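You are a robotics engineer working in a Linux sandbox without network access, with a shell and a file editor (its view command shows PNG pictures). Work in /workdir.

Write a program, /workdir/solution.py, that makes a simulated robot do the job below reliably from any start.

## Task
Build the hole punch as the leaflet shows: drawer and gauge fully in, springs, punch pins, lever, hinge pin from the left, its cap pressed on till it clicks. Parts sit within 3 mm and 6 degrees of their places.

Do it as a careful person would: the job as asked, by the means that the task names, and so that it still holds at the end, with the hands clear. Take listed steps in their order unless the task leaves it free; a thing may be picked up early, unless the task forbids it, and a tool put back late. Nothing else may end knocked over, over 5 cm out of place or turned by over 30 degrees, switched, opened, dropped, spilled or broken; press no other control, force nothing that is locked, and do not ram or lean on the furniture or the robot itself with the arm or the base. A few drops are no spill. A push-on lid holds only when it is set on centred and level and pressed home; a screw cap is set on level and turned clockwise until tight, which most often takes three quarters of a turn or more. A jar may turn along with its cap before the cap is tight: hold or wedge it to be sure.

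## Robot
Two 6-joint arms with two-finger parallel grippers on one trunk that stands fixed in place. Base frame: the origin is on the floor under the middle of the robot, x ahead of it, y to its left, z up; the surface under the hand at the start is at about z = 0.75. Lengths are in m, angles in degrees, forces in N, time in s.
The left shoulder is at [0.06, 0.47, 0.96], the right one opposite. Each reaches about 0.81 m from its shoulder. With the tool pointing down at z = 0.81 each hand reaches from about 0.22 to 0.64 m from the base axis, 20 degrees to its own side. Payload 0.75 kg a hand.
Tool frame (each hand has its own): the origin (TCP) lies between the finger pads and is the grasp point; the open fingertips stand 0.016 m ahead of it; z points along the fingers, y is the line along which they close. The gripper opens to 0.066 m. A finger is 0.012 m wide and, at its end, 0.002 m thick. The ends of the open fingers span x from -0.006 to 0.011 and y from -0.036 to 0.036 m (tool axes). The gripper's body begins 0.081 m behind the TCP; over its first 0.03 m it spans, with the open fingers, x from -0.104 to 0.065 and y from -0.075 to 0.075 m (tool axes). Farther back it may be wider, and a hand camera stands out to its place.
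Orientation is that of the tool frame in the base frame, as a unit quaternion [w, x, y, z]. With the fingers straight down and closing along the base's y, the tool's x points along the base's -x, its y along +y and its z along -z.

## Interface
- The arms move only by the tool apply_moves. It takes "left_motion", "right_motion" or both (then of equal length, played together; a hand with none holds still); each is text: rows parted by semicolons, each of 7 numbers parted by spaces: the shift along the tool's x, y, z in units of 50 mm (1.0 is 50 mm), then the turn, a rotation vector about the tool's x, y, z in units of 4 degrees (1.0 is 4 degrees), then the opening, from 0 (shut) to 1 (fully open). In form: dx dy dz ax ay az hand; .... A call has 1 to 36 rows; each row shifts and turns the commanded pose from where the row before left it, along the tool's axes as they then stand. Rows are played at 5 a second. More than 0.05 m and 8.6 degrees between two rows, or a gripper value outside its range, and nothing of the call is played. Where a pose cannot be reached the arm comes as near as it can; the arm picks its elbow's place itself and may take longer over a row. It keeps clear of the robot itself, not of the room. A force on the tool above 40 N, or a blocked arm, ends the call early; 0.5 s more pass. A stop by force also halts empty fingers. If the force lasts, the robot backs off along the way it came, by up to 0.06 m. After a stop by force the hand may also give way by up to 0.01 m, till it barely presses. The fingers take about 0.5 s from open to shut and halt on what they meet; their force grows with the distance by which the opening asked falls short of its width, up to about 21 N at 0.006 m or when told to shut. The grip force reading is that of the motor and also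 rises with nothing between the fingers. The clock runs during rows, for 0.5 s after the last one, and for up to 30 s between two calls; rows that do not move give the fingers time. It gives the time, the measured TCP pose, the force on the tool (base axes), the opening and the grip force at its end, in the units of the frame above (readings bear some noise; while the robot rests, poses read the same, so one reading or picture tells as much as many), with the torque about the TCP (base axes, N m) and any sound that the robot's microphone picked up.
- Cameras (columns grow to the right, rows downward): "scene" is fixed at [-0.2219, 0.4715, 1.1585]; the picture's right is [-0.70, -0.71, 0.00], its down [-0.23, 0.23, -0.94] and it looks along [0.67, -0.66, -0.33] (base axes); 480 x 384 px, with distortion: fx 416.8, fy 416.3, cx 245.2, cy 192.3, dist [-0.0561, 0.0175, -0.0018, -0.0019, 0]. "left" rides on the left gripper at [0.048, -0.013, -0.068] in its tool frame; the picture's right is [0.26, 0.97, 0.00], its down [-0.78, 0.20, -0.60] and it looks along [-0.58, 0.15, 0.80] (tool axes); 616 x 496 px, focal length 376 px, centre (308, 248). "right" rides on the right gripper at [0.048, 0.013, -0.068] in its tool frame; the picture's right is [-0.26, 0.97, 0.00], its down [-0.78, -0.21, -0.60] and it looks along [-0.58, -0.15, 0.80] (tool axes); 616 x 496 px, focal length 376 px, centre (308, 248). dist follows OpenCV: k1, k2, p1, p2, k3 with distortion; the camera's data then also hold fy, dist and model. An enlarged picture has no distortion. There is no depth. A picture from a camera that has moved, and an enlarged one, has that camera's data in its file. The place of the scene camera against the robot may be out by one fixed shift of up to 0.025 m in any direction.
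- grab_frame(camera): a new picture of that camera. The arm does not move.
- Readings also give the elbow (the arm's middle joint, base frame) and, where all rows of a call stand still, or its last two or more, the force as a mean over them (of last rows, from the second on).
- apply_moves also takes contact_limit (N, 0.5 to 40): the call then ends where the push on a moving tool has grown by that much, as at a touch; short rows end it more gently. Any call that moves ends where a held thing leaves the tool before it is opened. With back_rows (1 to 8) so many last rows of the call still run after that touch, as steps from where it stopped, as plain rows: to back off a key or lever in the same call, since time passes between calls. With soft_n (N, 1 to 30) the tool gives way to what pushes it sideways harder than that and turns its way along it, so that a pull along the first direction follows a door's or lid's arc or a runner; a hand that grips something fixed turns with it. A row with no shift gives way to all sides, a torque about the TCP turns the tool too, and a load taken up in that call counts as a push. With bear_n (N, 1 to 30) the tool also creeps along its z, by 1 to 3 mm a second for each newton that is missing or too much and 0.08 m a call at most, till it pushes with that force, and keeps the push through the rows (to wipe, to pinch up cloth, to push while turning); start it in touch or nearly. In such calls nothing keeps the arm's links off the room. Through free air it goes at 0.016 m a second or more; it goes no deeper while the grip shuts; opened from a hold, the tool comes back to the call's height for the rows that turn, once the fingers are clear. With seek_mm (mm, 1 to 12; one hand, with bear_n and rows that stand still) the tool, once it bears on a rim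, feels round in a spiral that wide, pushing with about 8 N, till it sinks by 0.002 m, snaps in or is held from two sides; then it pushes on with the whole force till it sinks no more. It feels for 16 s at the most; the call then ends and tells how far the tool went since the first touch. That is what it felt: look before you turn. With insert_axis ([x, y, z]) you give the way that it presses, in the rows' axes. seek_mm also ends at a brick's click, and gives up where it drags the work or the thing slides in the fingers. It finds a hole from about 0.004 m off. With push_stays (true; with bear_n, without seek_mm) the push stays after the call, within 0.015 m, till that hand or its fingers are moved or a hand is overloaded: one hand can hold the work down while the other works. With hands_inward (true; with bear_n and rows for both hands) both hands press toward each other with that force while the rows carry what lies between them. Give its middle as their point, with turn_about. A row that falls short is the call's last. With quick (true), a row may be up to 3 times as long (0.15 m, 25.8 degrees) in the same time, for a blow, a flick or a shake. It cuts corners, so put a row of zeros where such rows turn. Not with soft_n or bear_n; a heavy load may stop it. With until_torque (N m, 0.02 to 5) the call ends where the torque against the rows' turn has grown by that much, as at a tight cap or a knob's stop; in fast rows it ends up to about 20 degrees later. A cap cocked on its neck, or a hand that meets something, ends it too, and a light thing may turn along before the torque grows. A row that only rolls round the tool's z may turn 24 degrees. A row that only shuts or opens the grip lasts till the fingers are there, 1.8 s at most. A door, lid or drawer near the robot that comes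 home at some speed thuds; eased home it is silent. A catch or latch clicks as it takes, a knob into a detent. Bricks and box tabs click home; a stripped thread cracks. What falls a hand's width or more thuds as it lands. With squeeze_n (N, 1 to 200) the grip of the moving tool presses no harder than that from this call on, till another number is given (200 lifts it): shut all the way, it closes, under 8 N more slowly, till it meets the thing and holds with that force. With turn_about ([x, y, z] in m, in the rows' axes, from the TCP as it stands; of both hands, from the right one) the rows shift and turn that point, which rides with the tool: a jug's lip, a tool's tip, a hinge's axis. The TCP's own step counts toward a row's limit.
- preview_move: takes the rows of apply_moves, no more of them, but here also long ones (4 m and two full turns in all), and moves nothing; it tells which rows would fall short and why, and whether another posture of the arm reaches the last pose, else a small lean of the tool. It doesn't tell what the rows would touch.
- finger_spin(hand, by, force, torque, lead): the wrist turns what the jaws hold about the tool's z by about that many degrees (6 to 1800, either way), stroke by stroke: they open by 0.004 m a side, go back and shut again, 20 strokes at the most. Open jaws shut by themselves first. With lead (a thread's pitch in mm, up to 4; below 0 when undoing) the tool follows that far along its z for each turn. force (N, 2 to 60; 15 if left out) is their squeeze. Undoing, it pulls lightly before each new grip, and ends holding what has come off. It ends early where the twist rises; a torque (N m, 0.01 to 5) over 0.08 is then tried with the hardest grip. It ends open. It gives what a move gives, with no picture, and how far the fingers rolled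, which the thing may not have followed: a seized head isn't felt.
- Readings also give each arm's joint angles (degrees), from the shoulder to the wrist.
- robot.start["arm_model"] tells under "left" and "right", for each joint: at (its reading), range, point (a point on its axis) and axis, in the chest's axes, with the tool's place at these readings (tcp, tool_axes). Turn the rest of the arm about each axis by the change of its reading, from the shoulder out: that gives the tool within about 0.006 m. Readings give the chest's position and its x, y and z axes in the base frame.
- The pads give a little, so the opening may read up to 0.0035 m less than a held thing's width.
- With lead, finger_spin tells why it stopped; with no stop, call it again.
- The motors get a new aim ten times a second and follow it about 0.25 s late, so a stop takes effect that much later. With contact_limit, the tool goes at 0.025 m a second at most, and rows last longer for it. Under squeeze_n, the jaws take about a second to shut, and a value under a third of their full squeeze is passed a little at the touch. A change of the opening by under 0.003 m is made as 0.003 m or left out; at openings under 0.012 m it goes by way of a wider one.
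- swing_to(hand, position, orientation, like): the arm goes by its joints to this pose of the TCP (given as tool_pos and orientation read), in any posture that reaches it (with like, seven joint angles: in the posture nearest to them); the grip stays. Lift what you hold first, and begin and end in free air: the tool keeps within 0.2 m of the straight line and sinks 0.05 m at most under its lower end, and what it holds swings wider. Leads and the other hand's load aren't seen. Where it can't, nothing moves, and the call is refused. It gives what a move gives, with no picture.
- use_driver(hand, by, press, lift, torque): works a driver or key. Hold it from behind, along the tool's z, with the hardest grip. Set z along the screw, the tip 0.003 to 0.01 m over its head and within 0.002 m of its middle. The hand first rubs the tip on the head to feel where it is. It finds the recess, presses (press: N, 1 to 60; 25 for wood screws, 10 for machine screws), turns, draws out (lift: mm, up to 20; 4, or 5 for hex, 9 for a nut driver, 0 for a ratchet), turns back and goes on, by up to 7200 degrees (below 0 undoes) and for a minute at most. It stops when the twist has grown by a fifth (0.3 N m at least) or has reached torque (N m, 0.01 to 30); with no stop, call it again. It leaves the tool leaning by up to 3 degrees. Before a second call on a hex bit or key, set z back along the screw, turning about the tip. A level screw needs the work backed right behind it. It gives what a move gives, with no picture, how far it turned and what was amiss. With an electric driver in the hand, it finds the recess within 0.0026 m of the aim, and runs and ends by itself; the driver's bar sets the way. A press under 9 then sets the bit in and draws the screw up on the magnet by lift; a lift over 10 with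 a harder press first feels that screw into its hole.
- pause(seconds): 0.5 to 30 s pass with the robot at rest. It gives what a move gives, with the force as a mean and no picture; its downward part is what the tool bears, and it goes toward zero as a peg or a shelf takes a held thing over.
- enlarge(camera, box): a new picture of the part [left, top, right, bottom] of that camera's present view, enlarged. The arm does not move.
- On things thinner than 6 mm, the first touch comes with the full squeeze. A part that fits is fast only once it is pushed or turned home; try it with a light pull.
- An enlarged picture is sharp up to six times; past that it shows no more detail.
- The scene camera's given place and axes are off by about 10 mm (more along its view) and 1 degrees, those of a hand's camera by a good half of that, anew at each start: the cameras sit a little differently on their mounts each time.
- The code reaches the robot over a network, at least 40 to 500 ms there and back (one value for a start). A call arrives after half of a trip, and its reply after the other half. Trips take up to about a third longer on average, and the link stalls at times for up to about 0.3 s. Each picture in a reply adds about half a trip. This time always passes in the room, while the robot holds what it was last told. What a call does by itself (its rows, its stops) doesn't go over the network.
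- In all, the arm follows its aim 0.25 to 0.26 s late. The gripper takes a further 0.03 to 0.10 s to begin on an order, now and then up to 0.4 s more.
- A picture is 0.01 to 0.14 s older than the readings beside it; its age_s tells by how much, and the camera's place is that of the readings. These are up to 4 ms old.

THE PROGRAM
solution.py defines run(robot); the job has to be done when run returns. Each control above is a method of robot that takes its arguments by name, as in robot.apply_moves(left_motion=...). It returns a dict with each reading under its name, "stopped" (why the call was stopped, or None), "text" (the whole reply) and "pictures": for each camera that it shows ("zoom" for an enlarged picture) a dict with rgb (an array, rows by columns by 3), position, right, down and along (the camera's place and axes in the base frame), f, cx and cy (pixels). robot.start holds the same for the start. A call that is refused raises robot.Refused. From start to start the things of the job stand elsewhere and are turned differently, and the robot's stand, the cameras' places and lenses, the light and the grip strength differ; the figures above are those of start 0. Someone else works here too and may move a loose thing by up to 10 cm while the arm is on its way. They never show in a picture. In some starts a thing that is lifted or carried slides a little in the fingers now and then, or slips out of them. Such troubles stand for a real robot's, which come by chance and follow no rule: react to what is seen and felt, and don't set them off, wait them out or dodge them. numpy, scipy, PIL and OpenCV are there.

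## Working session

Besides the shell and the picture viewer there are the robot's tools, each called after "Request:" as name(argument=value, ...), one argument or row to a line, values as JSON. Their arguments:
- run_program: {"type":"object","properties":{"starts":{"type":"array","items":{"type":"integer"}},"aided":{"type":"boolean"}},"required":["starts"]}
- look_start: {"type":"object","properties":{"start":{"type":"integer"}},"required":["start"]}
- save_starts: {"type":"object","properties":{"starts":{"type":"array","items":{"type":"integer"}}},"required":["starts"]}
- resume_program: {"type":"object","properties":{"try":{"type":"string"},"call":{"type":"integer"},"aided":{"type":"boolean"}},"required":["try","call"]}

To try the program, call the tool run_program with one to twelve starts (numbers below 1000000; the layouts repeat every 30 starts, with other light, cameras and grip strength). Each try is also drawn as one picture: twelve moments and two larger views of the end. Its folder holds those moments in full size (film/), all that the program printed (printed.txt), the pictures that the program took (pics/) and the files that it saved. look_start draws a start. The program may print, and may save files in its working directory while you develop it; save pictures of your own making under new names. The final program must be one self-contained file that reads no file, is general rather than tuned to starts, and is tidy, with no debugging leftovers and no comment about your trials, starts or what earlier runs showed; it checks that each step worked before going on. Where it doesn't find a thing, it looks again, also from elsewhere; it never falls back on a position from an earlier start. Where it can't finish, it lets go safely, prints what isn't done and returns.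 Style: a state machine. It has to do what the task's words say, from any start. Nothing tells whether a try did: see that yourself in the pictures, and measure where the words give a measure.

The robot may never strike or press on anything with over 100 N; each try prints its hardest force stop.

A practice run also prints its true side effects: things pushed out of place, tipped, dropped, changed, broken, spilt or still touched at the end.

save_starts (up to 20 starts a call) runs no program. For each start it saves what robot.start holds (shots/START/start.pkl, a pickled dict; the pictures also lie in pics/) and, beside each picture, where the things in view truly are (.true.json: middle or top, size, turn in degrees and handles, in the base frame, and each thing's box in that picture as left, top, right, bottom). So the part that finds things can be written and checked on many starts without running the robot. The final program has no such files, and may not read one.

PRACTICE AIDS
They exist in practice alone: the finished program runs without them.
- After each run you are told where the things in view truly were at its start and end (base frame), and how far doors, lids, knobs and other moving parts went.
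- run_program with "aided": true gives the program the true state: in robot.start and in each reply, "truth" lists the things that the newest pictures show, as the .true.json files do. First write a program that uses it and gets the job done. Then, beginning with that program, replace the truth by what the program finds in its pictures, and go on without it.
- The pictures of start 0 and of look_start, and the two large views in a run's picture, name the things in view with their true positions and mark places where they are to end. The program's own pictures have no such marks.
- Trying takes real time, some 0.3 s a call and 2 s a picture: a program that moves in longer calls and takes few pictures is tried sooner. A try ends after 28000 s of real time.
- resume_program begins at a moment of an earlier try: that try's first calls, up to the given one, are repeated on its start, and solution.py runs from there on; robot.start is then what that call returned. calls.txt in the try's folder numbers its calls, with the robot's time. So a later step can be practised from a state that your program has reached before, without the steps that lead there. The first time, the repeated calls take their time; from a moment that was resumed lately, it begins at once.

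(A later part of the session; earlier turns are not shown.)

```bash
cd /workdir; cat src/g_arm.py src/h_scene.py src/i_routes.py
```

```text
# ---------------------------------------------------------------- moving the arms

FULL_GAP = 0.066
CAMERA_PLACES = {"left": (0.048, -0.013, -0.068), "right": (0.048, 0.013, -0.068)}
STIFFNESS = np.array([70, 230, 200, 10, 50, 10])


def pose_from(position, quaternion):
    return pose(position, Rotation.from_quat(np.roll(quaternion, -1)).as_matrix())


def camera_pose(picture):
    return pose(picture["position"], Rotation.from_matrix(np.c_[picture["right"], picture["down"], picture["along"]]).as_matrix())


class Arm:
    """One arm's readings, and the aim that its rows have built up."""

    def __init__(self, start, hand):
        self.hand = hand
        self.shoulder = pose(np.add(start["chest position"], start["arm_model"][hand]["point"][1]))
        self.misread, self.bias, self.drag = np.zeros(3), np.zeros(6), np.ones(6)
        self.read(start)
        self.aim, self.opening = self.joints, self.gap
        self.mount = pose(CAMERA_PLACES[hand], self.told[:3, :3].T @ camera_pose(start["pictures"][hand])[:3, :3])

    def read(self, reply):
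        self.told = pose_from(reply[f"{self.hand}_tool_pos"], reply[f"{self.hand}_orientation"])
        self.joints = backward(inverse(self.shoulder) @ moved(self.told, self.misread))
        self.gap, self.force = reply[f"{self.hand}_finger_gap"], np.array(reply[f"{self.hand}_force"])

    def read_camera(self, picture):
        """A picture tells the pose more finely than the readings, which are brought into line with it."""
        tool = camera_pose(picture) @ inverse(self.mount)
        self.joints = backward(inverse(self.shoulder) @ tool)
        self.misread += 0.4 * np.clip(tool[:3, 3] - self.told[:3, 3] - self.misread, -MM, MM)

    def lead(self, joints):
        sag, friction = sag_and_friction(joints)
        return sag + self.bias, friction * self.drag

    def resting_aim(self, joints=None):
        joints = self.joints if joints is None else joints
        return joints + self.lead(joints)[0]

    def sliding_aims(self, path):
        """Aims that carry the joints along a path against weight and friction."""
        padded = np.vstack([self.joints, self.joints, path, path[-1]])
        way = np.tanh((padded[3:] - padded[:-3]) / (0.04 * DEG))
        sag, friction = self.lead(path)
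        aims = path + sag + friction * way
        return np.vstack([aims, aims[-1], aims[-1], aims[-1]]), way[-1]

    def learn(self, target, way):
        """Adapts the lead to where a free move has ended."""
        short = np.clip(target - self.joints, -0.4 * DEG, 0.4 * DEG) * (np.abs(way) > 0.9)
        self.bias += 0.06 * short
        self.drag = np.clip(self.drag + 0.06 * short * way / self.lead(target)[1], 0.5, 1.8)

    def rows(self, aims, openings):
        rows = []
        for aim, opening in zip(aims, openings):
            step = difference(forward(self.aim), forward(aim))
            numbers = np.r_[step[:3] / 0.05, step[3:] / (4 * DEG), np.clip(opening / FULL_GAP, 0, 1)]
            rows.append(" ".join(f"{number:.6f}" for number in numbers))
            self.aim, self.opening = aim, opening
        return ";".join(rows)


def timed(path, pace):
    """Spreads a path of joint angles over rows, easing in and out; pace is a share of the top speed."""
    tools = forward(path)
    steps = np.array([size_of(difference(a, b)) for a, b in zip(tools, tools[1:])])
    cost = np.maximum((steps / [42, 7]).max(1), np.abs(np.diff(path, axis=0)).max(1) / (9 * DEG)) / pace
    clock = np.r_[0, np.cumsum(cost + 1e-9)]
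    count = int(np.ceil(clock[-1])) + 2
    speed = np.minimum(1, np.minimum(np.arange(count) + 1, count - np.arange(count)) / 3 + 0.17)
    times = np.cumsum(speed) / speed.sum() * clock[-1]
    return np.array([np.interp(times, clock, column) for column in path.T]).T


class Mover:
    """Sends rows to the robot and keeps the belief in step with the readings."""

    def __init__(self, robot, belief):
        self.robot, self.belief = robot, belief
        self.arms = {hand: Arm(robot.start, hand) for hand in HANDS}
        self.heard = ""

    def take(self, reply):
        for hand, arm in self.arms.items():
            arm.read(reply)
            self.belief.read_joints(hand, arm.joints)
        self.heard += reply["text"]
        return reply

    def anchor(self, hand):
        """Sets the robot's aim outright to where the arm stands, so that the rows count from a known pose."""
        arm = self.arms[hand]
        arm.aim = arm.resting_aim()
        aim = arm.shoulder @ forward(arm.aim)
        try:
            self.take(self.robot.swing_to(hand=hand, position=aim[:3, 3].tolist(),
                                          orientation=np.roll(Rotation.from_matrix(aim[:3, :3]).as_quat(), 1).tolist()))
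        except self.robot.Refused:
            pass

    def play(self, aims, openings=None):
        """Plays aims for one or both hands. Gives the reason if the robot stopped short."""
        count = max(len(a) for a in aims.values())
        for first in range(0, count, 36):
            index = np.arange(first, min(count, first + 36))
            motion = {}
            for hand, mine in aims.items():
                opening = np.atleast_1d((openings or {}).get(hand, self.arms[hand].opening))
                motion[f"{hand}_motion"] = self.arms[hand].rows(np.take(mine, index, 0, mode="clip"), np.take(opening, index, mode="clip"))
            reply = self.take(self.robot.apply_moves(**motion))
            reason = reply["stopped"] or next((key for key in reply if "out of reach" in key), None)
            if reason:
                for hand in aims:
                    self.anchor(hand)
                return reason
        return None

    def follow(self, hand, path, pace=1.0, opening=None, free=True):
        """Moves along a path of joint angles and comes to rest at its end."""
        arm = self.arms[hand]
        path = timed(np.vstack([arm.joints, path]), pace)
        aims, way = arm.sliding_aims(path)
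        reason = self.play({hand: np.vstack([aims, arm.resting_aim(path[-1])])}, None if opening is None else {hand: opening})
        if free and not reason:
            arm.learn(path[-1], way)
        return reason

    def line_to(self, hand, tool, start=None):
        """Joint angles along the straight way to a pose of the tool."""
        start = self.belief.world(hand) if start is None else start
        step = difference(start, tool)
        count = int(max(size_of(step)) / 10) + 1
        return self.belief.joints_for(hand, np.array([stepped(start, step * (k + 1) / count) for k in range(count)]))

    def glide(self, hand, tool, pace=0.3, opening=None, free=True):
        return self.follow(hand, self.line_to(hand, tool), pace, opening, free)

    def settle(self, hand, tool, within, point=Grip.PINCH, pace=0.15):
        """Brings a point of the tool to its place within so many millimetres, as far as the readings tell."""
        for _ in range(3):
            shift, angle = size_of(difference(self.belief.world(hand) @ pose(point), tool @ pose(point)))
            reason = (shift > within or angle > within) and self.glide(hand, tool, pace)
            if reason:
                return reason
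        return None

    def set_opening(self, hand, opening, rows=1):
        """Opens or shuts the fingers, over several rows for a gentle touch."""
        arm = self.arms[hand]
        openings = np.linspace(min(arm.opening, arm.gap + 0.006), opening, rows + 1)[1:]
        return self.play({hand: [arm.aim] * (rows + 4)}, {hand: openings})


# ---------------------------------------------------------------- the things on the board, and looking at them

def other(hand):
    return HANDS[hand == "left"]


def lying_doubt(place, shift_mm, yaw_deg, lift_mm=0.3, tip_deg=0.4):
    """Covariance of the pose of a thing that rests on something level."""
    return spread([shift_mm, shift_mm, lift_mm], [tip_deg, tip_deg, yaw_deg], pose(rotation=place[:3, :3].T))


class Scene:
    """The things whose places are known, the room they take, and the pictures that keep them up to date."""
    MODEL_ERROR = spread(0.12, 0.12)

    def __init__(self, robot):
        self.robot, self.belief = robot, Belief()
        self.mover = Mover(robot, self.belief)
        self.arms = self.mover.arms
        self.shapes = {None: BOARD}
        self.lenses = {hand: View(robot.start["pictures"][hand]) for hand in HANDS}
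        stand = inverse(pose([0.37, -0.04, 0.762]))
        self.belief.put("stand", None, stand, spread([70, 100, 6], [0.3, 0.3, 4], inverse(stand)))
        for hand, arm in self.arms.items():
            self.belief.put_arm(hand, arm.shoulder, arm.joints, arm.mount)

    def enter(self, name, shape, place, covariance):
        self.shapes[name] = shape
        self.belief.put(name, None, place, covariance)

    def forget(self, name):
        self.shapes.pop(name, None)

    def swap(self, a, b):
        """Lets two parts that are alike change names."""
        for table in (self.belief.local, self.belief.parent, self.belief.slot):
            table[a], table[b] = table[b], table[a]

    def held_by(self, hand):
        return next((name for name in self.shapes if name and self.belief.parent[name] == hand), None)

    def hand_shape(self, hand, gap=None):
        return make_fingers(round((self.arms[hand].gap if gap is None else gap) / MM), True)

    def corners(self, name):
        return apply(self.belief.world(name), self.shapes[name].corners)

    def things(self, but=()):
        return [(shape, self.belief.world(name)) for name, shape in self.shapes.items() if name not in but]

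    def picture(self, hand, points=None, margin=0.012):
        """A picture from a hand's camera; enlarged on the points, if there are any."""
        camera, arm = f"{hand} camera", self.arms[hand]
        if points is None:
            picture = self.robot.grab_frame(camera=hand)["pictures"][hand]
        else:
            picture = self.robot.enlarge(camera=hand, box=self._box(hand, points, margin))["pictures"]["zoom"]
        arm.read_camera(picture)
        self.belief.read_joints(hand, arm.joints)
        view = View(picture, self.belief.world(camera))
        view.hand, view.wide = hand, points is None
        return view

    def _box(self, hand, points, margin):
        lens = self.lenses[hand]
        local = apply(inverse(self.belief.world(f"{hand} camera")), np.atleast_2d(points))
        pixels, full = lens.project(local), lens.size
        need = np.ptp(pixels, axis=0) + 2 * margin * lens.f / max(local[:, 2].min(), 0.05)
        size = full * np.clip((need / full).max(), 1 / 5, 0.98)
        corner = np.clip((pixels.min(0) + pixels.max(0) - size) / 2, 0, full - size)
        return [int(round(number)) for number in np.r_[corner, corner + size]]

    def shows(self, hand, cameras, points):
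        """How well each camera pose shows each point, past the open fingers."""
        view = self.lenses[hand]
        view.camera, view.hands = self.belief.local[f"{hand} camera"], [(make_fingers(66), np.eye(4), 0)]
        free = cv2.erode(1 - Evidence.cover(view), np.ones((41, 41), np.uint8), borderValue=0)
        local = np.einsum("kni,kij->knj", points - cameras[:, None, :3, 3], cameras[:, :3, :3])
        column, row = np.moveaxis(np.clip(view.project(local), 0, view.size - 1).astype(int), -1, 0)
        return free[row, column] * np.clip((0.5 - np.linalg.norm(local, axis=2)) / 0.2, 0, 1)

    def stage(self, view):
        """Gives a new view the present poses of its camera and of the hands."""
        hand, world = view.hand, self.belief.world
        view.camera = world(f"{hand} camera")
        gap = self.arms[hand].gap + 0.002 * (self.held_by(hand) is not None)
        view.hands = [(make_fingers(round(gap / MM, 1)), world(hand), 0.7 * MM), (self.hand_shape(other(hand)), world(other(hand)), 1.5 * MM)]

    def screen(self, view, but):
        view.screens = view.hands + [(shape, place, 0.0) for shape, place in self.things(but)]

    def _surprise(self, view, name):
        """Which pose may be much farther off than thought, and how."""
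        if name is None:
            return view.hand, spread(4, 1.2)
        if self.belief.parent[name] in HANDS:
            return name, spread([3, 0.4, 3], [1.5, 8, 1.5], inverse(self.belief.local[name]) @ pose(Grip.PINCH))
        return name, lying_doubt(self.belief.world(name), 5, 5, *((0.05, 0.05) if name == "base" else (1.5, 4)))

    def measure(self, view, name):
        """Fits a thing in a new view and, if enough of its edges are there, takes that into the belief."""
        belief, camera = self.belief, f"{view.hand} camera"
        self.stage(view)
        self.screen(view, [name])
        sights, guess = [(view, self.shapes[name])], belief.world(name)
        prior = belief.doubt(name, camera) + self.MODEL_ERROR
        fit = fit_shape(sights, guess, prior)
        if fit.support < 0.8 and fit.count > 25 and (name or view.wide):
            link, looser = self._surprise(view, name)
            belief.loosen(link, looser)
            wide_prior = belief.doubt(name, camera) + self.MODEL_ERROR
            rival = fit_shape(sights, guess, wide_prior)
            if rival.support > max(fit.support + 0.07 + 9 / fit.count, 0.5) and rival.count > 0.7 * fit.count:
                fit, prior = rival, wide_prior
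            else:
                belief.loosen(link, -looser)
        fit.taken = fit.support > 0.4 and fit.count > 15
        if fit.taken:
            belief.correct(name, camera, fit.pose, fit.covariance, prior)
            self.stage(view)
        return fit

    def look(self, hand, names=(), points=None, margin=0.012):
        """Takes a picture and measures the board, the punch's base and the named things in it."""
        view = self.picture(hand, points, margin)
        view.fits = {name: self.measure(view, name) for name in dict.fromkeys((None, "base", *names)) if name in self.shapes}
        return view

    def find_board(self, hand):
        """Searches a picture for the board with the base on it."""
        view, camera = self.picture(hand), f"{hand} camera"
        self.stage(view)
        view.screens = view.hands
        shape = Shape().add(BOARD).add(BASE).finish(1.0)
        core = Shape().box((-75, 75), (-85, 85), (0, 0.6)).add(BASE).finish(1.0)
        prior = self.belief.doubt(None, camera) + self.MODEL_ERROR
        region = [(-span, span) for span in np.minimum(2.5 * np.sqrt(np.diag(prior)[:2]), 0.2)]
        starts = search([Evidence(view, [], 4)], core, [np.eye(4)], np.arange(-15, 16, 5), region, 4 * MM, 5)
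        fits = [fit_shape([(view, core)], np.eye(4), prior, start, spread(6, 3)) for _, start in starts]
        fit = max(fits, key=lambda fit: fit.support * min(fit.count, 300))
        fit = fit_shape([(view, shape)], np.eye(4), prior, fit.pose, fit.covariance * 9)
        if fit.support < 0.35 or fit.count < 100:
            return False
        self.belief.correct(None, camera, fit.pose, fit.covariance, prior)
        if "base" not in self.shapes:
            self.enter("base", BASE, np.eye(4), lying_doubt(np.eye(4), 1.5, 1.0, 0.1, 0.05))
        return True

    def find_fingers(self, hand):
        """Finds how the camera sits on its hand, from the fingers at several openings."""
        sights = []
        for opening in (0.02, 0.04, FULL_GAP):
            self.mover.set_opening(hand, opening)
            sights.append((self.picture(hand), make_fingers(round(self.arms[hand].gap / MM, 1))))
        camera = f"{hand} camera"
        for view, _ in sights:
            view.camera = self.belief.world(camera)
        guess, prior = self.belief.world(hand), self.belief.doubt(hand, camera) + spread(0.1, 0.1)
        fit = fit_fingers(sights, guess, prior)
        if fit.support > 0.5:
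            self.belief.correct(hand, camera, fit.pose, fit.covariance, prior)
        return fit.support > 0.5

    def clearance(self, hand, tool, gap=None, load=None, but=(), within=0.03):
        """Least distance of a hand, and of a load given as shape and pose in the tool, from everything else."""
        bodies = [(self.hand_shape(hand, gap), tool)] + ([(load[0], tool @ load[1])] if load else [])
        things = self.things((*but, self.held_by(hand) or "")) + [(LEAFLET, np.eye(4)), (TABLE, np.eye(4))]
        gaps = [shape.gap_to(body, inverse(place) @ where, within) for shape, place in things for body, where in bodies]
        return min(gaps)

    def arm_clearance(self, hand, joints, other_joints=None):
        """Least distance from the other arm, were this one to stand at these joint angles."""
        other_joints = self.arms[other(hand)].joints if other_joints is None else other_joints
        limbs = []
        for name, angles in ((hand, joints), (other(hand), other_joints)):
            elbow, wrist, tool = chain(angles)
            limbs.append(apply(self.arms[name].shoulder, np.vstack([np.linspace(elbow, wrist, 7), apply(tool, [[0, 0, -0.15]])])))
        links = np.linalg.norm(limbs[0][:, None] - limbs[1], axis=2).min() - 0.11
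        relative = inverse(self.belief.tool_at(hand, joints)) @ self.belief.tool_at(other(hand), other_joints)
        return min(links, self.hand_shape(hand).gap_to(self.hand_shape(other(hand)), relative, 0.05))


# ---------------------------------------------------------------- ways through the room

DOWN = np.diag([-1.0, 1.0, -1.0])


class Trouble(Exception):
    """A step did not go as planned."""


def facing(yaw, lean):
    """The tool's axes when it points down, leaning by some degrees, with its camera looking toward the yaw."""
    return turn(Z * yaw * DEG) @ turn(Y * -lean * DEG) @ DOWN


class Router:
    """Finds viewpoints and free ways, and goes along them."""

    def __init__(self, scene):
        self.scene, self.belief, self.mover = scene, scene.belief, scene.mover

    def load(self, hand):
        name = self.scene.held_by(hand)
        return name and (self.scene.shapes[name], self.belief.local[name])

    def reachable(self, hand, tool, margin=4):
        return joint_margin(self.belief.joints_for(hand, tool)) > margin

    def way_to(self, hand, goal, margin, gap=None):
        """The lowest way that goes up, across and down and keeps the margin; None if there is none."""
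        start, load = self.belief.world(hand), self.load(hand)
        floor = max(start[2, 3], goal[2, 3])
        for rise in (0, 0.02, 0.045, 0.075, 0.11, 0.15):
            tops = [moved(end, Z * max(0, min(start[2, 3], goal[2, 3]) + rise - end[2, 3], floor - end[2, 3] if rise else 0))
                    for end in (start, goal)]
            first, last = (self.belief.joints_for(hand, top) for top in tops)
            across = np.linspace(first, last, int(np.abs(last - first).max() / (2.5 * DEG)) + 2)
            path = np.vstack([self.mover.line_to(hand, tops[0]), across, self.mover.line_to(hand, goal, tops[1])])
            if joint_margin(path[1:]).min() > min(0, joint_margin(path[0])) and self._free(hand, path, across, margin, gap, load):
                return path
        return None

    def _free(self, hand, path, across, margin, gap, load):
        def room(joints):
            return self.scene.clearance(hand, self.belief.tool_at(hand, joints), gap, load, within=margin + MM)

        ends = min(room(path[0]), room(path[-1]), margin) - MM
        arm_ends = min(self.scene.arm_clearance(hand, path[0]), self.scene.arm_clearance(hand, path[-1]), 0.035) - 3 * MM
        return (all(room(joints) > margin for joints in across[1:-1]) and all(room(joints) > ends for joints in path[::2])
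                and all(self.scene.arm_clearance(hand, joints) > arm_ends for joints in path[::2]))

    def travel(self, hand, goal, opening=None):
        """Takes the tool to a pose in free air; the other arm makes way if it has to."""
        gap = max(self.scene.arms[hand].gap, opening or 0)
        for margin, make_way in ((0.015, False), (0.015, True), (0.006, False)):
            if make_way and not self.scene.held_by(other(hand)):
                self.park(other(hand))
            path = self.way_to(hand, goal, margin, gap)
            if path is not None:
                reason = self.mover.follow(hand, path, 0.5 if self.scene.held_by(hand) else 0.9, opening)
                if reason:
                    raise Trouble(f"the {hand} hand was stopped on its way: {reason}")
                return
        raise Trouble(f"there is no free way for the {hand} hand")

    def park(self, hand):
        """Takes an arm to its own side, high over the table."""
        side = 1 if hand == "left" else -1
        goal = self.belief.world("stand") @ pose([0.32, side * 0.40, 1.02], facing(-side * 15, 0))
        if size_of(difference(self.belief.world(hand), goal))[0] > 30:
            path = self.way_to(hand, goal, 0.015)
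            self.mover.follow(hand, self.way_to(hand, goal, 0.0) if path is None else path, 0.9)

    def viewpoints(self, hand, target, dislike, distances, spots=((0, -0.2),), leans=range(-30, 31, 10)):
        """Reachable tool poses whose camera sees the target, best first; dislike rates the lines of view in degrees."""
        mount = self.belief.local[f"{hand} camera"]
        axes = np.array([facing(yaw, lean) for yaw in range(-180, 180, 15) for lean in leans])
        tools, costs = [], []
        for (rank, distance), (place, spot) in itertools.product(enumerate(distances), enumerate(spots)):
            ray = mount[:3, :3] @ unit([*spot, 1])
            tool = np.tile(np.eye(4), (len(axes), 1, 1))
            tool[:, :3, :3], tool[:, :3, 3] = axes, target - axes @ (mount[:3, 3] + ray * distance)
            tools.append(tool)
            costs.append(dislike(axes @ ray) + 4 * rank + place)
        tools, costs = np.concatenate(tools), np.concatenate(costs)
        joints = self.belief.joints_for(hand, tools)
        costs += np.abs(joints - self.scene.arms[hand].joints).sum(1) / DEG / 25 + np.abs(joints[:, 3]) / DEG / 10
        order = np.argsort(costs)
        return [(tools[k], joints[k]) for k in order[joint_margin(joints[order]) > 8]]

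    def view_from_above(self, hand, target, sight=-Z, distances=(0.26, 0.3, 0.34)):
        """Takes a camera over a point; False if it cannot get there."""
        for tool, joints in self.viewpoints(hand, target, lambda rays: angle_between(rays, sight), distances)[:60]:
            if tool[2, 3] > 0.125 and self.scene.clearance(hand, tool, FULL_GAP) > 0.025:
                if self.scene.arm_clearance(hand, joints) < 0.045:
                    self.park(other(hand))
                self.travel(hand, tool, FULL_GAP)
                return True
        return False

    def watch(self, hand, points, partner_poses, but=()):
        """Takes a camera to where it sees the points, from across the working hand's view; False if it cannot."""
        scene, partner = self.scene, other(hand)
        target = points.mean(0)
        partner_joints = [self.belief.joints_for(partner, tool) for tool in partner_poses]
        partner_sight = target - (partner_poses[-1] @ self.belief.local[f"{partner} camera"])[:3, 3]
        screens = scene.things(but) + [(scene.hand_shape(partner), tool) for tool in partner_poses]
        screens = [(shape, inverse(place)) for shape, place in screens]

        def dislike(rays):
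            return np.maximum(0, np.abs(angle_between(rays, partner_sight) - 90) - 20)

        spots = ((0, -0.25), (0, -0.5), (-0.45, -0.45), (0.45, -0.45))
        options = self.viewpoints(hand, target, dislike, (0.19, 0.23, 0.27, 0.32), spots, range(-20, 51, 10))[:1500]
        here, camera = self.belief.world(hand), self.belief.world(f"{hand} camera")
        if scene.shows(hand, camera[None], points).min() > 0.8 and dislike(target - camera[:3, 3]) < 20:
            options.insert(0, (here, scene.arms[hand].joints))
        for tool, joints in options:
            eye = (tool @ self.belief.local[f"{hand} camera"])[:3, 3]
            if tool[2, 3] < 0.06 or any(shape.hides(apply(back, eye), apply(back, points)).mean() > 0.3 for shape, back in screens):
                continue
            if all(scene.arm_clearance(hand, joints, angles) > 0.04 for angles in partner_joints) and scene.clearance(hand, tool, FULL_GAP) > 0.022:
                if tool is here and scene.arms[hand].opening == FULL_GAP:
                    return True
                path = self.way_to(hand, tool, 0.015, FULL_GAP)
                if path is not None:
                    return not self.mover.follow(hand, path, 0.9, FULL_GAP)
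        return False
```

```bash
cd /workdir; cat src/j_finder.py src/k_plans.py
```

```text
# ---------------------------------------------------------------- finding the parts

LEFT_SIDE, RIGHT_SIDE = ((-0.17, 0.15), (0.05, 0.42)), ((-0.17, 0.15), (-0.42, -0.02))
EVERYWHERE = ((-0.19, 0.17), (-0.43, 0.43))


def around(point, reach):
    return tuple((c - reach, c + reach) for c in point[:2])


def overhanging(kind):
    """A long part with one end on the table and its middle on the board's edge, or all on the table."""
    poses = [turned_about(kind.rests[0], np.zeros(3), turn(Y * pitch * DEG)) for pitch in (-12, -7, 7, 12, 0)]
    return [moved(place, Z * (-0.012 - apply(place, kind.shape.corners)[:, 2].min())) for place in poses]


def leaning(kind):
    """A pin that has tipped against something."""
    return [turned_about(kind.rests[0], np.zeros(3), turn(Y * tip * DEG)) for tip in (20, 35, 50, 65)]


def haunts(kind, region):
    """Ways of resting and regions in which to search for a part, the likeliest first."""
    holders = {LEVER: at(98.7, 274.7, 19), HINGE_PIN: at(59.5, -209.6, 12.3, -90), CAP: at(115, -270, 12, 90)}
    if kind in holders:
        yield [moved(holders[kind], -holders[kind][:3, 3] * (X + Y))], around(holders[kind][:3, 3], 0.012), (-4, 0, 4)
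    yaws = range(0, 360, 4 if kind.long else 12)
    upright = [rest for rest in kind.rests if kind.axis is not None and abs(rest[2, :3] @ kind.axis) > 0.99]
    lying = [rest for rest in kind.rests if not any(rest is it for it in upright)]
    yield (upright[:1], region, [0]) if kind.rests[0] is (upright or [None])[0] else (lying[:1], region, yaws)
    if kind in (DRAWER, GAUGE):
        (front, back), (right, left) = region
        for strip in (((front, -0.09), (right, left)), ((front, back), (0.315, left)), ((front, back), (right, -0.315))):
            yield overhanging(kind), strip, yaws
    yield lying + (leaning(kind) if kind is PIN else []), region, yaws
    yield upright, region, [0]
    plate = [(max(low, -0.06), min(high, 0.06)) for low, high in region]
    yield [moved(rest, Z * 0.02) for rest in kind.rests[:2]], plate, yaws


class Finder:
    """Surveys the board from above and searches the pictures for parts."""

    def __init__(self, scene, router):
        self.scene, self.belief, self.router = scene, scene.belief, router

    def calibrate(self, hand):
        """Finds the fingers and the board with one hand's camera, from other places if need be."""
        side = 1 if hand == "left" else -1
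        fingers = board = False
        for x, y, distance in ((0, 0, 0.33), (0, 0.07, 0.36), (-0.04, -0.05, 0.36), (0.05, 0.03, 0.3)):
            if self.router.view_from_above(hand, np.array([x, side * y, 0]), (0.2, -side * 0.35, -1), (distance, distance + 0.04)):
                fingers = fingers or self.scene.find_fingers(hand)
                board = fingers and self.scene.find_board(hand)
            if board:
                return
        raise Trouble(f"the {hand} camera does not find the board")

    def survey(self, region, most=5, views=()):
        """Takes pictures from above until each spot of the region has been seen about twice."""
        views = list(views)
        cells = np.array(list(itertools.product(*(np.arange(low, high, 0.02) for low, high in region), [0.015])))
        spots = np.array(list(itertools.product(*(np.arange(low - 0.06, high + 0.06, 0.05) for low, high in region), [0.175, 0.21])))
        axes = [facing(yaw, lean) for yaw in range(-180, 180, 30) for lean in (-25, -10, 5)]
        tools = np.array([pose(spot, rotation) for spot in spots[np.abs(spots[:, 1]) < 0.36] for rotation in axes])
        options = {}
        for hand in HANDS if region[1][0] < -0.1 < 0.1 < region[1][1] else [HANDS[int(sum(region[1]) < 0)]]:
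            mine = tools[joint_margin(self.belief.joints_for(hand, tools)) > 10]
            options[hand] = mine, self.scene.shows(hand, mine @ self.belief.local[f"{hand} camera"], cells)
        for _ in range(most):
            need = 0.35 ** sum((self.scene.shows(view.hand, view.camera[None], cells)[0] for view in views), np.zeros(len(cells)))
            if need.mean() < 0.14:
                break
            choices = []
            for hand, (mine, shown) in options.items():
                effort = np.abs(self.belief.joints_for(hand, mine) - self.scene.arms[hand].joints).sum(1)
                worth = shown @ need * (1 - 0.03 * effort)
                choices += [(worth[k], hand, mine[k]) for k in np.argsort(-worth)[:40]]
            for _, hand, tool in sorted(choices, key=lambda choice: -choice[0]):
                if self.scene.clearance(hand, tool, FULL_GAP) > 0.025:
                    self.router.travel(hand, tool, FULL_GAP)
                    views.append(self.scene.look(hand))
                    break
        return views

    def _candidates(self, kind, views, places):
        known = self.scene.things()
        for view in views:
            self.scene.screen(view, [])
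        rough, exact = ([Evidence(view, known, slack) for view in views] for slack in (3 if kind.long else 2, 1))
        for rests, region, yaws in places:
            found = []
            for _, start in search(rough, kind.shape, rests, yaws, region, (3 if kind.long else 1.5) * MM):
                level = abs(start[2, :3]).max() > 0.999
                doubt = lying_doubt(start, 3, 4, *((0.7, 1.5) if level else (3, 6)))
                fit = fit_shape([(view, kind.shape) for view in views], start, doubt)
                centre = apply(fit.pose, kind.centre)
                free = all(shape.distance(apply(inverse(place), [centre]))[0] > 1.5 * MM for shape, place in known[1:])
                fit.score = sum(evidence.scores(kind.shape, fit.pose, np.zeros((1, 3)))[0] for evidence in exact)
                found += [fit] * int(free and fit.support > 0.5)
            yield found

    def find(self, name, kind, views, region):
        """Searches the views for one more part of a kind and enters it under that name."""
        best = None
        for found in self._candidates(kind, views, haunts(kind, region)):
            best = max(found + [best] * (best is not None), key=lambda fit: fit.score, default=None)
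            if best is not None and best.score > 0.6:
                break
        if best is None or best.score < 0.3:
            return False
        place = kind.levelled(best.pose)
        level = abs(place[2, :3]).max() > 0.9995
        self.scene.enter(name, kind.shape, place, lying_doubt(place, 2, 2, *((0.4, 0.6) if level else (1.5, 3))))
        return True

    def find_again(self, name, kind, near=None):
        """Looks for a part round where it was, then over the whole board."""
        self.scene.forget(name)
        views = []
        for region, most in [(around(near, 0.13), 3)] * (near is not None) + [(LEFT_SIDE, 4), (RIGHT_SIDE, 4), (EVERYWHERE, 4)]:
            region = tuple((max(a[0], b[0]), min(a[1], b[1])) for a, b in zip(region, EVERYWHERE))
            views = self.survey(region, most, views)
            if self.find(name, kind, views, region):
                return
        raise Trouble(f"the {name} is nowhere to be seen")


# ---------------------------------------------------------------- choosing hand and grip

HOVER, STAND_OFF = 0.04, 0.012


class Plan:
    """Which hand takes a part, how it holds it, and how the part is spun about its axis at each end."""

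    def __init__(self, hand, grip, lean, cost):
        self.hand, self.grip, self.lean, self.cost = hand, grip, lean, cost
        self.hold = grip.tool(lean)
        self.pick_spin = self.place_spin = self.opening = self.release = None


class Planner:
    """Weighs grips for reach and room, at the pick and at the goal."""

    def __init__(self, scene):
        self.scene, self.belief = scene, scene.belief

    def _options(self, plan, name, kind, poses, gaps, picking, but=()):
        """The cheapest spin, with the widest opening, at which the hand fits at all the part's poses."""
        spins = kind.spins()
        tools = np.array([[place @ spin @ plan.hold for place in poses] for spin in spins])
        joints = self.belief.joints_for(plan.hand, tools)
        margin = joint_margin(joints).min(1)
        costs = 60 / np.maximum(margin, 1) + np.abs(joints[..., 3]).max(1) / DEG / 30
        slant = np.abs(tools[:, 0, 2, 1])
        usable = (margin > 4) & (tools[:, 0, 2, 2] < (-0.6 if plan.grip.width else -0.3)) & (slant < (0.2 if picking else 0.05))
        best = None
        for k in sorted(np.flatnonzero(usable), key=lambda k: costs[k] + 30 * slant[k]):
            if best is not None and costs[k] > best[0]:
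                break
            for rank, gap in enumerate(gaps):
                room = min(self.scene.clearance(plan.hand, moved(tool, Z * 2 * MM * picking), gap, but=(name, *but), within=0.008)
                           for tool in tools[k])
                if room > 1.5 * MM:
                    cost = costs[k] + 30 * slant[k] + 3 * rank + (0.008 - room) / MM
                    best = (cost, spins[k], gap) if best is None or cost < best[0] else best
                    break
        return best

    def plans(self, name, kind, source, goals, fitting, hands=HANDS, but=()):
        """All plans that take a part from a pose through the goal poses, the best first."""
        found = []
        for hand, grip in itertools.product(hands, kind.grips):
            for rank, lean in enumerate(grip.leans if grip.for_fitting or not fitting else ()):
                plan = Plan(hand, grip, lean, grip.cost + 2.5 * rank)
                pick = self._options(plan, name, kind, [source, moved(source, Z * HOVER)], grip.width + np.array([0.016, 0.009]), True)
                place = pick and self._options(plan, name, kind, goals, grip.width + np.array([0.008, 0.005]), not fitting, but)
                if place:
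                    plan.cost += pick[0] + place[0]
                    (plan.pick_spin, plan.opening), (plan.place_spin, plan.release) = pick[1:], place[1:]
                    found.append(plan)
        return sorted(found, key=lambda plan: plan.cost)

    def to_seat(self, name, seat, source, hands=HANDS):
        base = self.belief.world("base")
        goals = [base @ seat.short(distance) for distance in (seat.let_go, seat.mouths[0] + STAND_OFF)]
        return self.plans(name, seat.kind, source, goals, True, hands)

    def to_push(self, name, seat, short, hands=HANDS):
        """The best plan for shut fingertips that follow a part from so far short of its seat."""
        found = []
        for hand, (rank, lean) in itertools.product(hands, enumerate(seat.push.leans)):
            plan = Plan(hand, seat.push, lean, 2.5 * rank)
            way = [self.belief.world("base") @ seat.short(distance) for distance in np.linspace(0, short + STAND_OFF, 5)]
            place = self._options(plan, name, seat.kind, way, [0.0], False)
            if place:
                plan.cost, plan.place_spin = plan.cost + place[0], place[1]
                found.append(plan)
        return min(found, key=lambda plan: plan.cost, default=None)

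    def stopover(self, name, seat, source, hands=HANDS):
        """A free spot on the board from which the part can be taken to its seat, and the plan to get it there."""
        kind, things = seat.kind, self.scene.things([None, name])
        spots = [pose([x, y, 0], turn(Z * yaw * DEG)) @ kind.rests[0] for yaw in range(0, 360, 30)
                 for x in (-0.1, -0.07, -0.03, 0.02) for y in np.arange(-0.24, 0.25, 0.03)]
        choices = []
        for spot in spots:
            corners = apply(spot, kind.shape.corners)
            on_board = corners[:, 0].min() > -0.115 and np.abs(corners[:, 1]).max() < 0.34
            on_mat = ((np.abs(corners[:, 0]) < 0.08) & (np.abs(corners[:, 1]) < 0.09)).any()
            if on_board and not on_mat and self.scene.shapes[None].gap_to(kind.shape, moved(spot, Z * 0.004), 0.004) > 0.002:
                room = min(shape.gap_to(kind.shape, inverse(place) @ spot) for shape, place in things)
                ease = max(joint_margin(self.belief.joints_for(hand, spot @ kind.grips[0].tool(20))) for hand in hands)
                if room > 0.015 and ease > 6:
                    choices.append((np.linalg.norm(spot[:2, 3] - self.belief.world("stand")[:2, 3]) - room - min(ease, 25) / 500, spot))
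        best = None
        for _, spot in sorted(choices, key=lambda choice: choice[0])[:60]:
            first = self.plans(name, kind, source, [spot, moved(spot, Z * HOVER)], False)
            second = first and self.to_seat(name, seat, spot, hands)
            if second and (best is None or first[0].cost + second[0].cost < best[0]):
                best = (first[0].cost + second[0].cost, spot, first[0])
        return best and best[1:]
```

```bash
cd /workdir; cat src/l_handling.py src/m_job.py; cat z_debug.py; cat e12.py an14.py
```

```text
# ---------------------------------------------------------------- taking, fitting and pushing

class Lost(Trouble):
    """A part is not where it was thought to be."""


class Handler:
    """The motions that touch the parts."""

    def __init__(self, scene, router):
        self.scene, self.belief, self.mover, self.router = scene, scene.belief, scene.mover, router

    def checked(self, reason):
        if reason:
            raise Trouble(f"the robot stopped: {reason}")

    def inspect(self, hand, name, wide=True):
        """Looks at a part, whole and enlarged. Gives whether it was seen, and the pictures' fits of it."""
        fits = [self.scene.look(hand, [name]).fits[name]] if wide else []
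        fits.append(self.scene.look(hand, [name], self.scene.corners(name)).fits[name])
        return fits[-1].taken and fits[-1].support > 0.45

    def pick(self, name, kind, plan):
        hand, belief, arm = plan.hand, self.belief, self.scene.arms[plan.hand]

        def grasp(height=0.0):
            return moved(belief.world(name) @ plan.pick_spin @ plan.hold, Z * height)

        wide_open = min(FULL_GAP, plan.opening + 0.03)
        roomy = self.scene.clearance(hand, grasp(0.018), wide_open) > 0.004
        self.router.travel(hand, grasp(HOVER), wide_open if roomy else plan.opening)
        if not self.inspect(hand, name):
            raise Lost(f"the {name} is not where it was")
        self.checked(self.mover.glide(hand, grasp(0.018)))
        if not self.inspect(hand, name, wide=False):
            raise Lost(f"the {name} is not where it was")
        self.checked(self.mover.glide(hand, grasp(0.014), opening=plan.opening))
        self.checked(self.mover.glide(hand, grasp(), 0.15))
        self.checked(self.mover.settle(hand, grasp(), 1.5))
        self.checked(self.mover.set_opening(hand, plan.grip.width - 0.003, 6))
        self.checked(self.mover.set_opening(hand, 0))
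        if not -0.0045 < arm.gap - plan.grip.width < 0.003:
            self.mover.set_opening(hand, plan.opening, 3)
            raise Lost(f"the fingers did not get the {name}")
        self._take_along(name, plan)
        self.checked(self.mover.glide(hand, moved(belief.world(hand), Z * 0.028), 0.15))
        if not self.inspect(hand, name, wide=False) and arm.gap < plan.grip.width - 0.0045:
            raise Lost(f"the {name} did not come along")

    def _take_along(self, name, plan):
        """The fingers have centred and squared the part; it now rides with the hand."""
        belief = self.belief
        belief.attach(name, plan.hand)
        local = belief.local[name] @ plan.pick_spin
        point = apply(local, plan.grip.point)
        local = turned_about(local, point, turn_onto(local[:3, :3] @ plan.grip.closing, Y))
        belief.local[name] = moved(local, -Y * point[1]) @ inverse(plan.pick_spin)
        belief.loosen(name, spread([0.5, 0.3, 0.4], [1, 1.5, 1], inverse(belief.local[name]) @ pose(Grip.PINCH)))

    def let_go(self, name, plan, parent):
        """Opens a little and lifts the hand clear."""
        hand = plan.hand
        self.belief.attach(name, parent)
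        self.belief.loosen(name, spread(0.7, 1.5))
        self.mover.set_opening(hand, plan.release, 5)
        self.mover.glide(hand, moved(self.belief.world(hand), Z * 0.03), 0.15)

    def put_down(self, name, plan, spot):
        hand = plan.hand

        def tool(height):
            return moved(spot, Z * height) @ plan.place_spin @ inverse(self.belief.local[name] @ plan.pick_spin)

        self.router.travel(hand, tool(0.025))
        self.inspect(hand, name)
        self.checked(self.mover.glide(hand, tool(0.001), 0.15, free=False))
        self.let_go(name, plan, None)
        self.belief.put(name, None, spot, lying_doubt(spot, 3, 4, 0.5, 1))


class Fitting:
    """Leads one part into its seat, held or pushed, while the other hand's camera watches."""

    def __init__(self, handler, name, seat, plan):
        self.handler, self.scene, self.belief, self.mover = handler, handler.scene, handler.belief, handler.mover
        self.name, self.seat, self.plan, self.hand = name, seat, plan, plan.hand
        self.watcher = None
        self.sideways = np.array([X, np.cross(seat.way, X)])

    def held(self):
        """The part's pose in the tool's frame."""
        if not self.plan.grip.width:
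            return inverse(self.plan.place_spin @ self.plan.hold)
        return self.belief.local[self.name] @ self.plan.pick_spin @ inverse(self.plan.place_spin)

    def tool(self, short, offset=(0, 0)):
        """The tool's pose that has the part so far short of its seat."""
        return self.belief.world("base") @ moved(self.seat.short(short), np.dot(offset, self.sideways) * MM) @ inverse(self.held())

    def point(self):
        """The point of the part that has to be in line: its tip, or where the fingertips push it."""
        return self.seat.tip if self.plan.grip.width else self.plan.grip.point

    def error(self):
        """How far the tool has the part short of its seat, and how far to the side of its way."""
        part = inverse(self.belief.world("base")) @ self.belief.world(self.hand) @ self.held()
        away = apply(part, self.point()) - apply(self.seat.pose, self.point())
        return -away @ self.seat.way, self.sideways @ away

    def focus(self):
        """Points on the part near the mouth that it is passing."""
        points = self.scene.shapes[self.name].feelers
        near = np.abs((points - self.point()) @ self.seat.pose[:3, :3].T @ self.seat.way) < 0.03
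        return apply(self.belief.world(self.name), points[near])

    def look(self, wide=False):
        """Measures part and base with the watching camera and the own one."""
        for hand in filter(None, (self.watcher, self.hand)):
            if wide:
                self.scene.look(hand, [self.name])
            self.scene.look(hand, [self.name], self.focus(), 0.022)
        if self.scene.arms[self.hand].gap < self.plan.grip.width - 0.0045:
            raise Lost(f"the {self.name} has left the fingers")

    def post_watcher(self, shorts, seen_at):
        points = np.array([apply(self.belief.world("base") @ self.seat.short(short), self.point()) for short in seen_at])
        posted = self.handler.router.watch(other(self.hand), points, [self.tool(short) for short in shorts], [self.name])
        self.watcher = other(self.hand) if posted else None
        if posted:
            self.scene.look(self.watcher)

    def approach(self):
        start = self.seat.mouths[0] + STAND_OFF
        self.post_watcher((start, self.seat.let_go), start + np.linspace(-0.006, 0.006, 7))
        self.handler.router.travel(self.hand, self.tool(start))
        self.belief.loosen(self.name, spread([0.3, 0.1, 0.3], [0.2, 1, 0.2], inverse(self.belief.local[self.name]) @ pose(Grip.PINCH)))
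        self.look(wide=True)

    def slide_to(self, short, pace=0.1):
        self.handler.checked(self.mover.glide(self.hand, self.tool(short), pace, free=False))
        self.belief.loosen("base", lying_doubt(self.belief.world("base"), 0.7, 0.5, 0.01, 0.01))

    def line_up(self, short):
        for _ in range(3):
            self.slide_to(short)
            self.look()
            along, aside = self.error()
            if np.linalg.norm(aside) < 1.8 * MM and abs(along - short) < 2.5 * MM:
                break

    def wiggle(self, short, radius, turns=3, rows=30):
        """Goes on to so far short of the seat while the tip circles, so that it slides over a rim into the hole."""
        time = np.arange(1, rows + 1) / rows
        ring = radius * np.minimum(1, np.minimum(time * 1.6, (1 - time) * 6))
        offsets = ring[:, None] * np.c_[np.cos(2 * np.pi * turns * time), np.sin(2 * np.pi * turns * time)]
        shorts = short + (self.error()[0] - short) * np.maximum(0, 1 - time * 2.5)
        path = self.belief.joints_for(self.hand, np.array([self.tool(*step) for step in zip(shorts, offsets)]))
        self.handler.checked(self.mover.play({self.hand: self.scene.arms[self.hand].sliding_aims(path)[0]}))
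        self.belief.loosen("base", lying_doubt(self.belief.world("base"), 0.5, 0.4, 0.01, 0.01))

    def pass_mouth(self, mouth):
        goal = max(mouth - 0.0045, self.seat.let_go)
        for attempt, radius in enumerate((0.8, 1.3, 1.8, 2.4)):
            if attempt or self.error()[0] > mouth + 0.005:
                self.line_up(mouth + 0.003)
            self.wiggle(goal, radius)
            self.look()
            if self.error()[0] < (mouth + goal) / 2:
                return
        raise Trouble(f"the {self.name} does not go in")

    def lead_in(self):
        self.approach()
        for mouth in self.seat.mouths:
            self.pass_mouth(mouth)
        for _ in range(3):
            if self.error()[0] > self.seat.let_go + 0.0012:
                self.slide_to(self.seat.let_go)
                self.look()

    def shortfall(self):
        """How far the part itself is short of its seat."""
        return (apply(self.seat.pose, self.point()) - apply(self.belief.local[self.name], self.point())) @ self.seat.way

    def come_behind(self):
        """Brings the shut fingertips close behind the part."""
        start = self.shortfall() + STAND_OFF
        self.handler.router.travel(self.hand, self.tool(start), 0.0)
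        self.scene.look(self.hand)
        self.handler.checked(self.mover.settle(self.hand, self.tool(start - 0.006), 1.5, Grip.NAIL))

    def push_home(self):
        """Pushes the part on with the fingertips until it is seen to be home."""
        self.post_watcher((self.shortfall() + STAND_OFF, 0), np.linspace(0, 0.008, 5))
        self.come_behind()
        for beyond in (0.002, 0.005, 0.009):
            self.slide_to(-beyond, 0.15)
            guess = self.seat.short(np.clip(self.error()[0], 0, max(0, self.shortfall())))
            self.belief.put(self.name, "base", guess, spread(0.3 + 1.7 * np.abs(self.seat.way), 0.3, pose(rotation=guess[:3, :3].T)))
            self.look(wide=True)
            if self.shortfall() < 0.0008:
                break
        self.slide_to(self.error()[0] + STAND_OFF, 0.3)


# ---------------------------------------------------------------- the job

TWINS = {"left spring": "right spring", "left pin": "right pin"}
SURVEYS = {"right": (RIGHT_SIDE, ("hinge pin", "cap", "drawer", "right pin", "left pin")),
           "left": (LEFT_SIDE, ("lever", "gauge", "right spring", "left spring"))}


class Job:
    """The state machine. Each state is a method that does one step and gives the name of the next state."""

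    def __init__(self, robot):
        self.scene = Scene(robot)
        self.belief, self.mover = self.scene.belief, self.scene.mover
        self.router, self.planner = Router(self.scene), Planner(self.scene)
        self.finder, self.handler = Finder(self.scene, self.router), Handler(self.scene, self.router)
        self.state, self.done = "survey", []
        self.name = self.seat = self.plan = None

    def run(self):
        while self.state != "finished":
            self.step()

    def step(self):
        self.state = getattr(self, self.state)()

    def survey(self):
        for hand in HANDS:
            self.mover.anchor(hand)
        for hand in HANDS:
            self.router.park(hand)
        for hand, (region, names) in SURVEYS.items():
            self.finder.calibrate(hand)
            views = self.finder.survey(region)
            for name in names:
                self.finder.find(name, SEATS[name].kind, views, region)
            self.router.park(hand)
        return "choose"

    def choose(self):
        """Takes up the next step of the leaflet and decides how to get its part."""
        self.name = next((name for name in SEATS if name not in self.done), None)
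        if self.name is None:
            return "finished"
        self.seat = SEATS[self.name]
        if self.name not in self.scene.shapes:
            return "locate"
        twin = TWINS.get(self.name)
        if twin in self.scene.shapes and twin not in self.done and self.belief.world(twin)[1, 3] > self.belief.world(self.name)[1, 3]:
            self.scene.swap(self.name, twin)
        self.plan = next(iter(self.planner.to_seat(self.name, self.seat, self.belief.world(self.name))), None)
        return "pick" if self.plan else "relay"

    def relay(self):
        """Lays the part down where, and how, a hand can take it to its seat."""
        found = self.planner.stopover(self.name, self.seat, self.belief.world(self.name))
        if found is None:
            raise Trouble(f"there is no way to take the {self.name}")
        spot, self.plan = found
        self.handler.pick(self.name, self.seat.kind, self.plan)
        self.handler.put_down(self.name, self.plan, spot)
        return "choose"

    def pick(self):
        self.handler.pick(self.name, self.seat.kind, self.plan)
        return "insert"

    def insert(self):
        fitting = Fitting(self.handler, self.name, self.seat, self.plan)
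        fitting.lead_in()
        self.handler.let_go(self.name, self.plan, "base")
        return "check"

    def check(self):
        """Looks at the part on the base and tells what is still to do with it."""
        for hand in HANDS:
            self.handler.inspect(hand, self.name)
        error = difference(self.seat.pose, self.belief.local[self.name])
        short = -(self.seat.pose[:3, :3] @ error[:3]) @ self.seat.way
        if self.seat.push and short > 0.0012:
            return "push"
        self.done.append(self.name)
        return "choose"

    def push(self):
        short = (self.seat.pose[:3, 3] - self.belief.local[self.name][:3, 3]) @ self.seat.way
        self.plan = self.planner.to_push(self.name, self.seat, short)
        if self.plan is None:
            raise Trouble(f"there is no way to push the {self.name}")
        Fitting(self.handler, self.name, self.seat, self.plan).push_home()
        self.done.append(self.name)
        return "choose"


import pickle,time,os,copy,traceback,io,base64,zlib
np.set_printoptions(precision=2,suppress=True,linewidth=220)
U=np.r_[[1000]*3,[57.3]*3];DBG=dict(n=0,calls=0,t0=time.process_time(),k=0);RESUME=None
def say(*a):
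    print(f"[{DBG['calls']}]",*a,file=open('out.txt','a'))
def _wrap(cls,name,after):
    f=getattr(cls,name)
    def g(self,*a,**k):
        r=f(self,*a,**k);after(self,r,*a,**k);return r
    setattr(cls,name,g)
class _Counting:
    def __init__(s,r): s.r=r;s.start=r.start;s.Refused=r.Refused
    def __getattr__(s,n):
        def call(**k):
            try: o=getattr(s.r,n)(**k)
            except s.r.Refused as e: DBG['calls']+=1;say('REFUSED',n,str(e)[:200]);raise
            DBG['calls']+=1;DBG['t']=o.get('time_s',DBG.get('t'))
            if o.get('stopped'): say('STOPPED',o['stopped'])
            for line in o['text'].split('\n'):
                if 'sound' in line or 'reach' in line or 'heard' in line: say('TEXT',line[:200])
            return o
        return call
def _looked(S,v,hand,*a,**k):
    DBG['n']+=1;im=(255*(v.rgb/255.)**0.85).astype(np.uint8).copy();cols=[(255,0,255),(0,200,0),(0,160,255),(255,128,0)]
    for i,n in enumerate(S.shapes):
        S.screen(v,[n]);e=Edges(v,S.shapes[n],S.belief.world(n),5,900);x,y=np.round(e.pixels).astype(int).T
        c=cols[min(i,2) if n in v.fits else 3];im[y,x]=c;im[y,x+1]=c;im[y+1,x]=c
    cv2.imwrite(f"L{DBG['n']:03d}.jpg",im[:,:,::-1],[1,92])
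    say(f"L{DBG['n']}",hand,f"z{v.f/376:.1f}",' '.join(f"{n or 'board'}:{f.support:.2f}/{f.count}{'' if f.taken else '!'}{f.note}" for n,f in v.fits.items() if f.count))
_wrap(Scene,'look',_looked)
_measure=Scene.measure
def measure(S,v,n):
    c=v.hand+' camera';r0=inverse(S.belief.world(c))@S.belief.world(n);f=_measure(S,v,n);r1=inverse(S.belief.world(c))@S.belief.world(n)
    m=S.shapes[n].middle if n else apply(inverse(r0),[0,0,0.15]);f.note=f"({np.linalg.norm(apply(r1,m)-apply(r0,m))*1000:.1f},{size_of(difference(r0,r1))[1]:.1f}d)";return f
Scene.measure=measure
def fmtp(M): return f"{M[:3,3]*1000} {turn_vector(M[:3,:3])/DEG}"
_wrap(Finder,'find',lambda F,r,n,*a:say('find',n,r and fmtp(F.belief.world(n)),f"cpu {time.process_time()-DBG['t0']:.0f}"))
_wrap(Scene,'find_fingers',lambda S,r,h:say('fingers',h,r,difference(S.arms[h].mount,S.belief.local[h+' camera'])*U))
_wrap(Scene,'find_board',lambda S,r,h:say('board',h,r))
_wrap(Planner,'stopover',lambda P,r,n,*a:say('stopover',n,r and (fmtp(r[0]),r[1].hand,r[1].lean)))
_wrap(Handler,'pick',lambda H,r,n,k,p:say('picked',n,p.hand,p.lean,'gap',round(H.scene.arms[p.hand].gap*1000,1),'slip',difference(inverse(p.pick_spin@p.hold),H.belief.local[n])*U))
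_wrap(Router,'watch',lambda R,r,h,*a:say('watch',h,r,R.belief.world(h+' camera')[:3,3]*1000))
def _fit(tag):
    def f(F,r,*a,**k):
        al,si=F.error();d=F.belief.doubt(F.name,'base');L=lever_of(pose(-F.seat.tip));sd=np.sqrt(np.diag(L@d@L.T))*U
        say('  ',tag,*((np.array(a)*[1000,1][:len(a)]).round(1) if tag!='look' else ()),f'short {al*1000:.1f} aside',si*1000,'rot',difference(F.tool(al),F.belief.world(F.hand))[3:]*57.3,'F',F.scene.arms[F.hand].force,*(('sd',sd,'base',F.belief.world('base')[:2,3]*1000) if tag=='look' else ()))
    return f
for n in('look','slide_to','wiggle'): _wrap(Fitting,n,_fit(n))
_init=Fitting.__init__
def _new(F,*a): _init(F,*a);DBG['F']=F
Fitting.__init__=_new
_wrap(Job,'check',lambda J,r:say('check',J.name,r,fmtp(inverse(J.seat.pose)@J.belief.local[J.name]),'base',fmtp(J.belief.world('base'))))
_wrap(Fitting,'push_home',lambda F,r:say('pushed',F.name,F.hand,F.plan.lean,fmtp(inverse(F.seat.pose)@F.belief.local[F.name]),'base',fmtp(F.belief.world('base'))))
def _statics():
    d={}
    for k,v in list(globals().items()):
        if isinstance(v,(type,Shape,Kind)) and not k.startswith('_'): d[k]=v
    for k,s in SEATS.items():
        d['seat',k]=s;d['shape',k]=s.kind.shape
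        for i,g in enumerate(s.kind.grips+[s.push]):
            if g: d['grip',k,i]=g
    return d
def dump_job(job):
    ids={id(v):k for k,v in _statics().items()};ids[id(job.scene.robot)]='robot'
    for v in job.scene.lenses.values(): v.rgb=v.smooth=None;v.hands=[]
    class P(pickle.Pickler):
        def persistent_id(s,o): return ids.get(id(o))
    b=io.BytesIO();P(b).dump((job,{k:DBG[k] for k in('n','calls','k')}));return b.getvalue()
def load_job(data,robot):
    d=_statics();d['robot']=robot
    class P(pickle.Unpickler):
        def persistent_load(s,k): return d[k]
    job,dbg=P(io.BytesIO(data)).load();DBG.update(dbg);return job
_step=Job.step
def step(J):
    DBG['k']+=1;open(f"S{DBG['k']:02d}.pkl",'wb').write(dump_job(J))
    say(f"==== S{DBG['k']:02d}",J.state,J.name,J.plan and (J.plan.hand,J.plan.lean),f"cpu {time.process_time()-DBG['t0']:.0f} t {DBG.get('t')}");_step(J)
Job.step=step
def run(robot):
    robot=_Counting(robot)
    try:
        J=load_job(zlib.decompress(base64.b64decode(RESUME)),robot) if RESUME else Job(robot)
        if RESUME: DBG['k']-=1
        go(J)
    except Exception: say(traceback.format_exc());print(traceback.format_exc()[-300:])
def go(J): J.run()
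import pickle
def run(robot):
    S=Scene(robot);M=S.mover;log=[];rng=np.random.default_rng(1)
    for h in HANDS: M.anchor(h)
    home={'left':pose([0.42,0.10,0.90],facing(-60,20)),'right':pose([0.38,-0.2,0.88],facing(90,20))}
    def J(h,T): return backward(inverse(M.arms[h].shoulder)@T)
    for h in HANDS: M.follow(h,[J(h,home[h])],0.8,0.02)
    for amp,per,n in((0,0,0),(1.3,2,14),(2.0,2,14),(3.0,2,14),(1.4,4,16),(2.0,4,16)):
        for k in range(7):
            aims={};goal={}
            for h in HANDS:
                a=M.arms[h];T=moved(home[h],rng.normal(size=3)*0.003);g=goal[h]=J(h,T)
                path=np.linspace(a.joints,g,4)[1:];s,_=a.sliding_aims(path);sag,fr=sag_and_friction(g)
                if amp:
                    i=np.arange(n);w=np.where((i//(per//2))%2,-1,1)*amp*np.minimum(1,(n-i)/(n*0.6))**0.7
                    aims[h]=np.vstack([s[:3],g+sag+w[:,None]*fr,g+sag])
                else: aims[h]=np.vstack([s,g+sag])
            M.play(aims)
            log.append((amp,per,{h:(goal[h],M.arms[h].joints.copy()) for h in HANDS}))
    pickle.dump(log,open('log.pkl','wb'))
exec(open('/workdir/dev.py').read())
L=load(sys.argv[1])
for key in dict.fromkeys(l[:-1] for l in L):
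    for h in HANDS:
        G=[l[-1][h] for l in L if l[:-1]==key];dq=np.array([q-g for g,q in G])/DEG;dp=np.array([(forward(q)@pose(Grip.PINCH))[:3,3]-(forward(g)@pose(Grip.PINCH))[:3,3] for g,q in G])*1000
        print(key,h[0],'mean',dp.mean(0).round(2),'sd',dp.std(0,ddof=1).round(2),'| q mean',dq.mean(0).round(2),'sd',dq.std(0,ddof=1).round(2))
```

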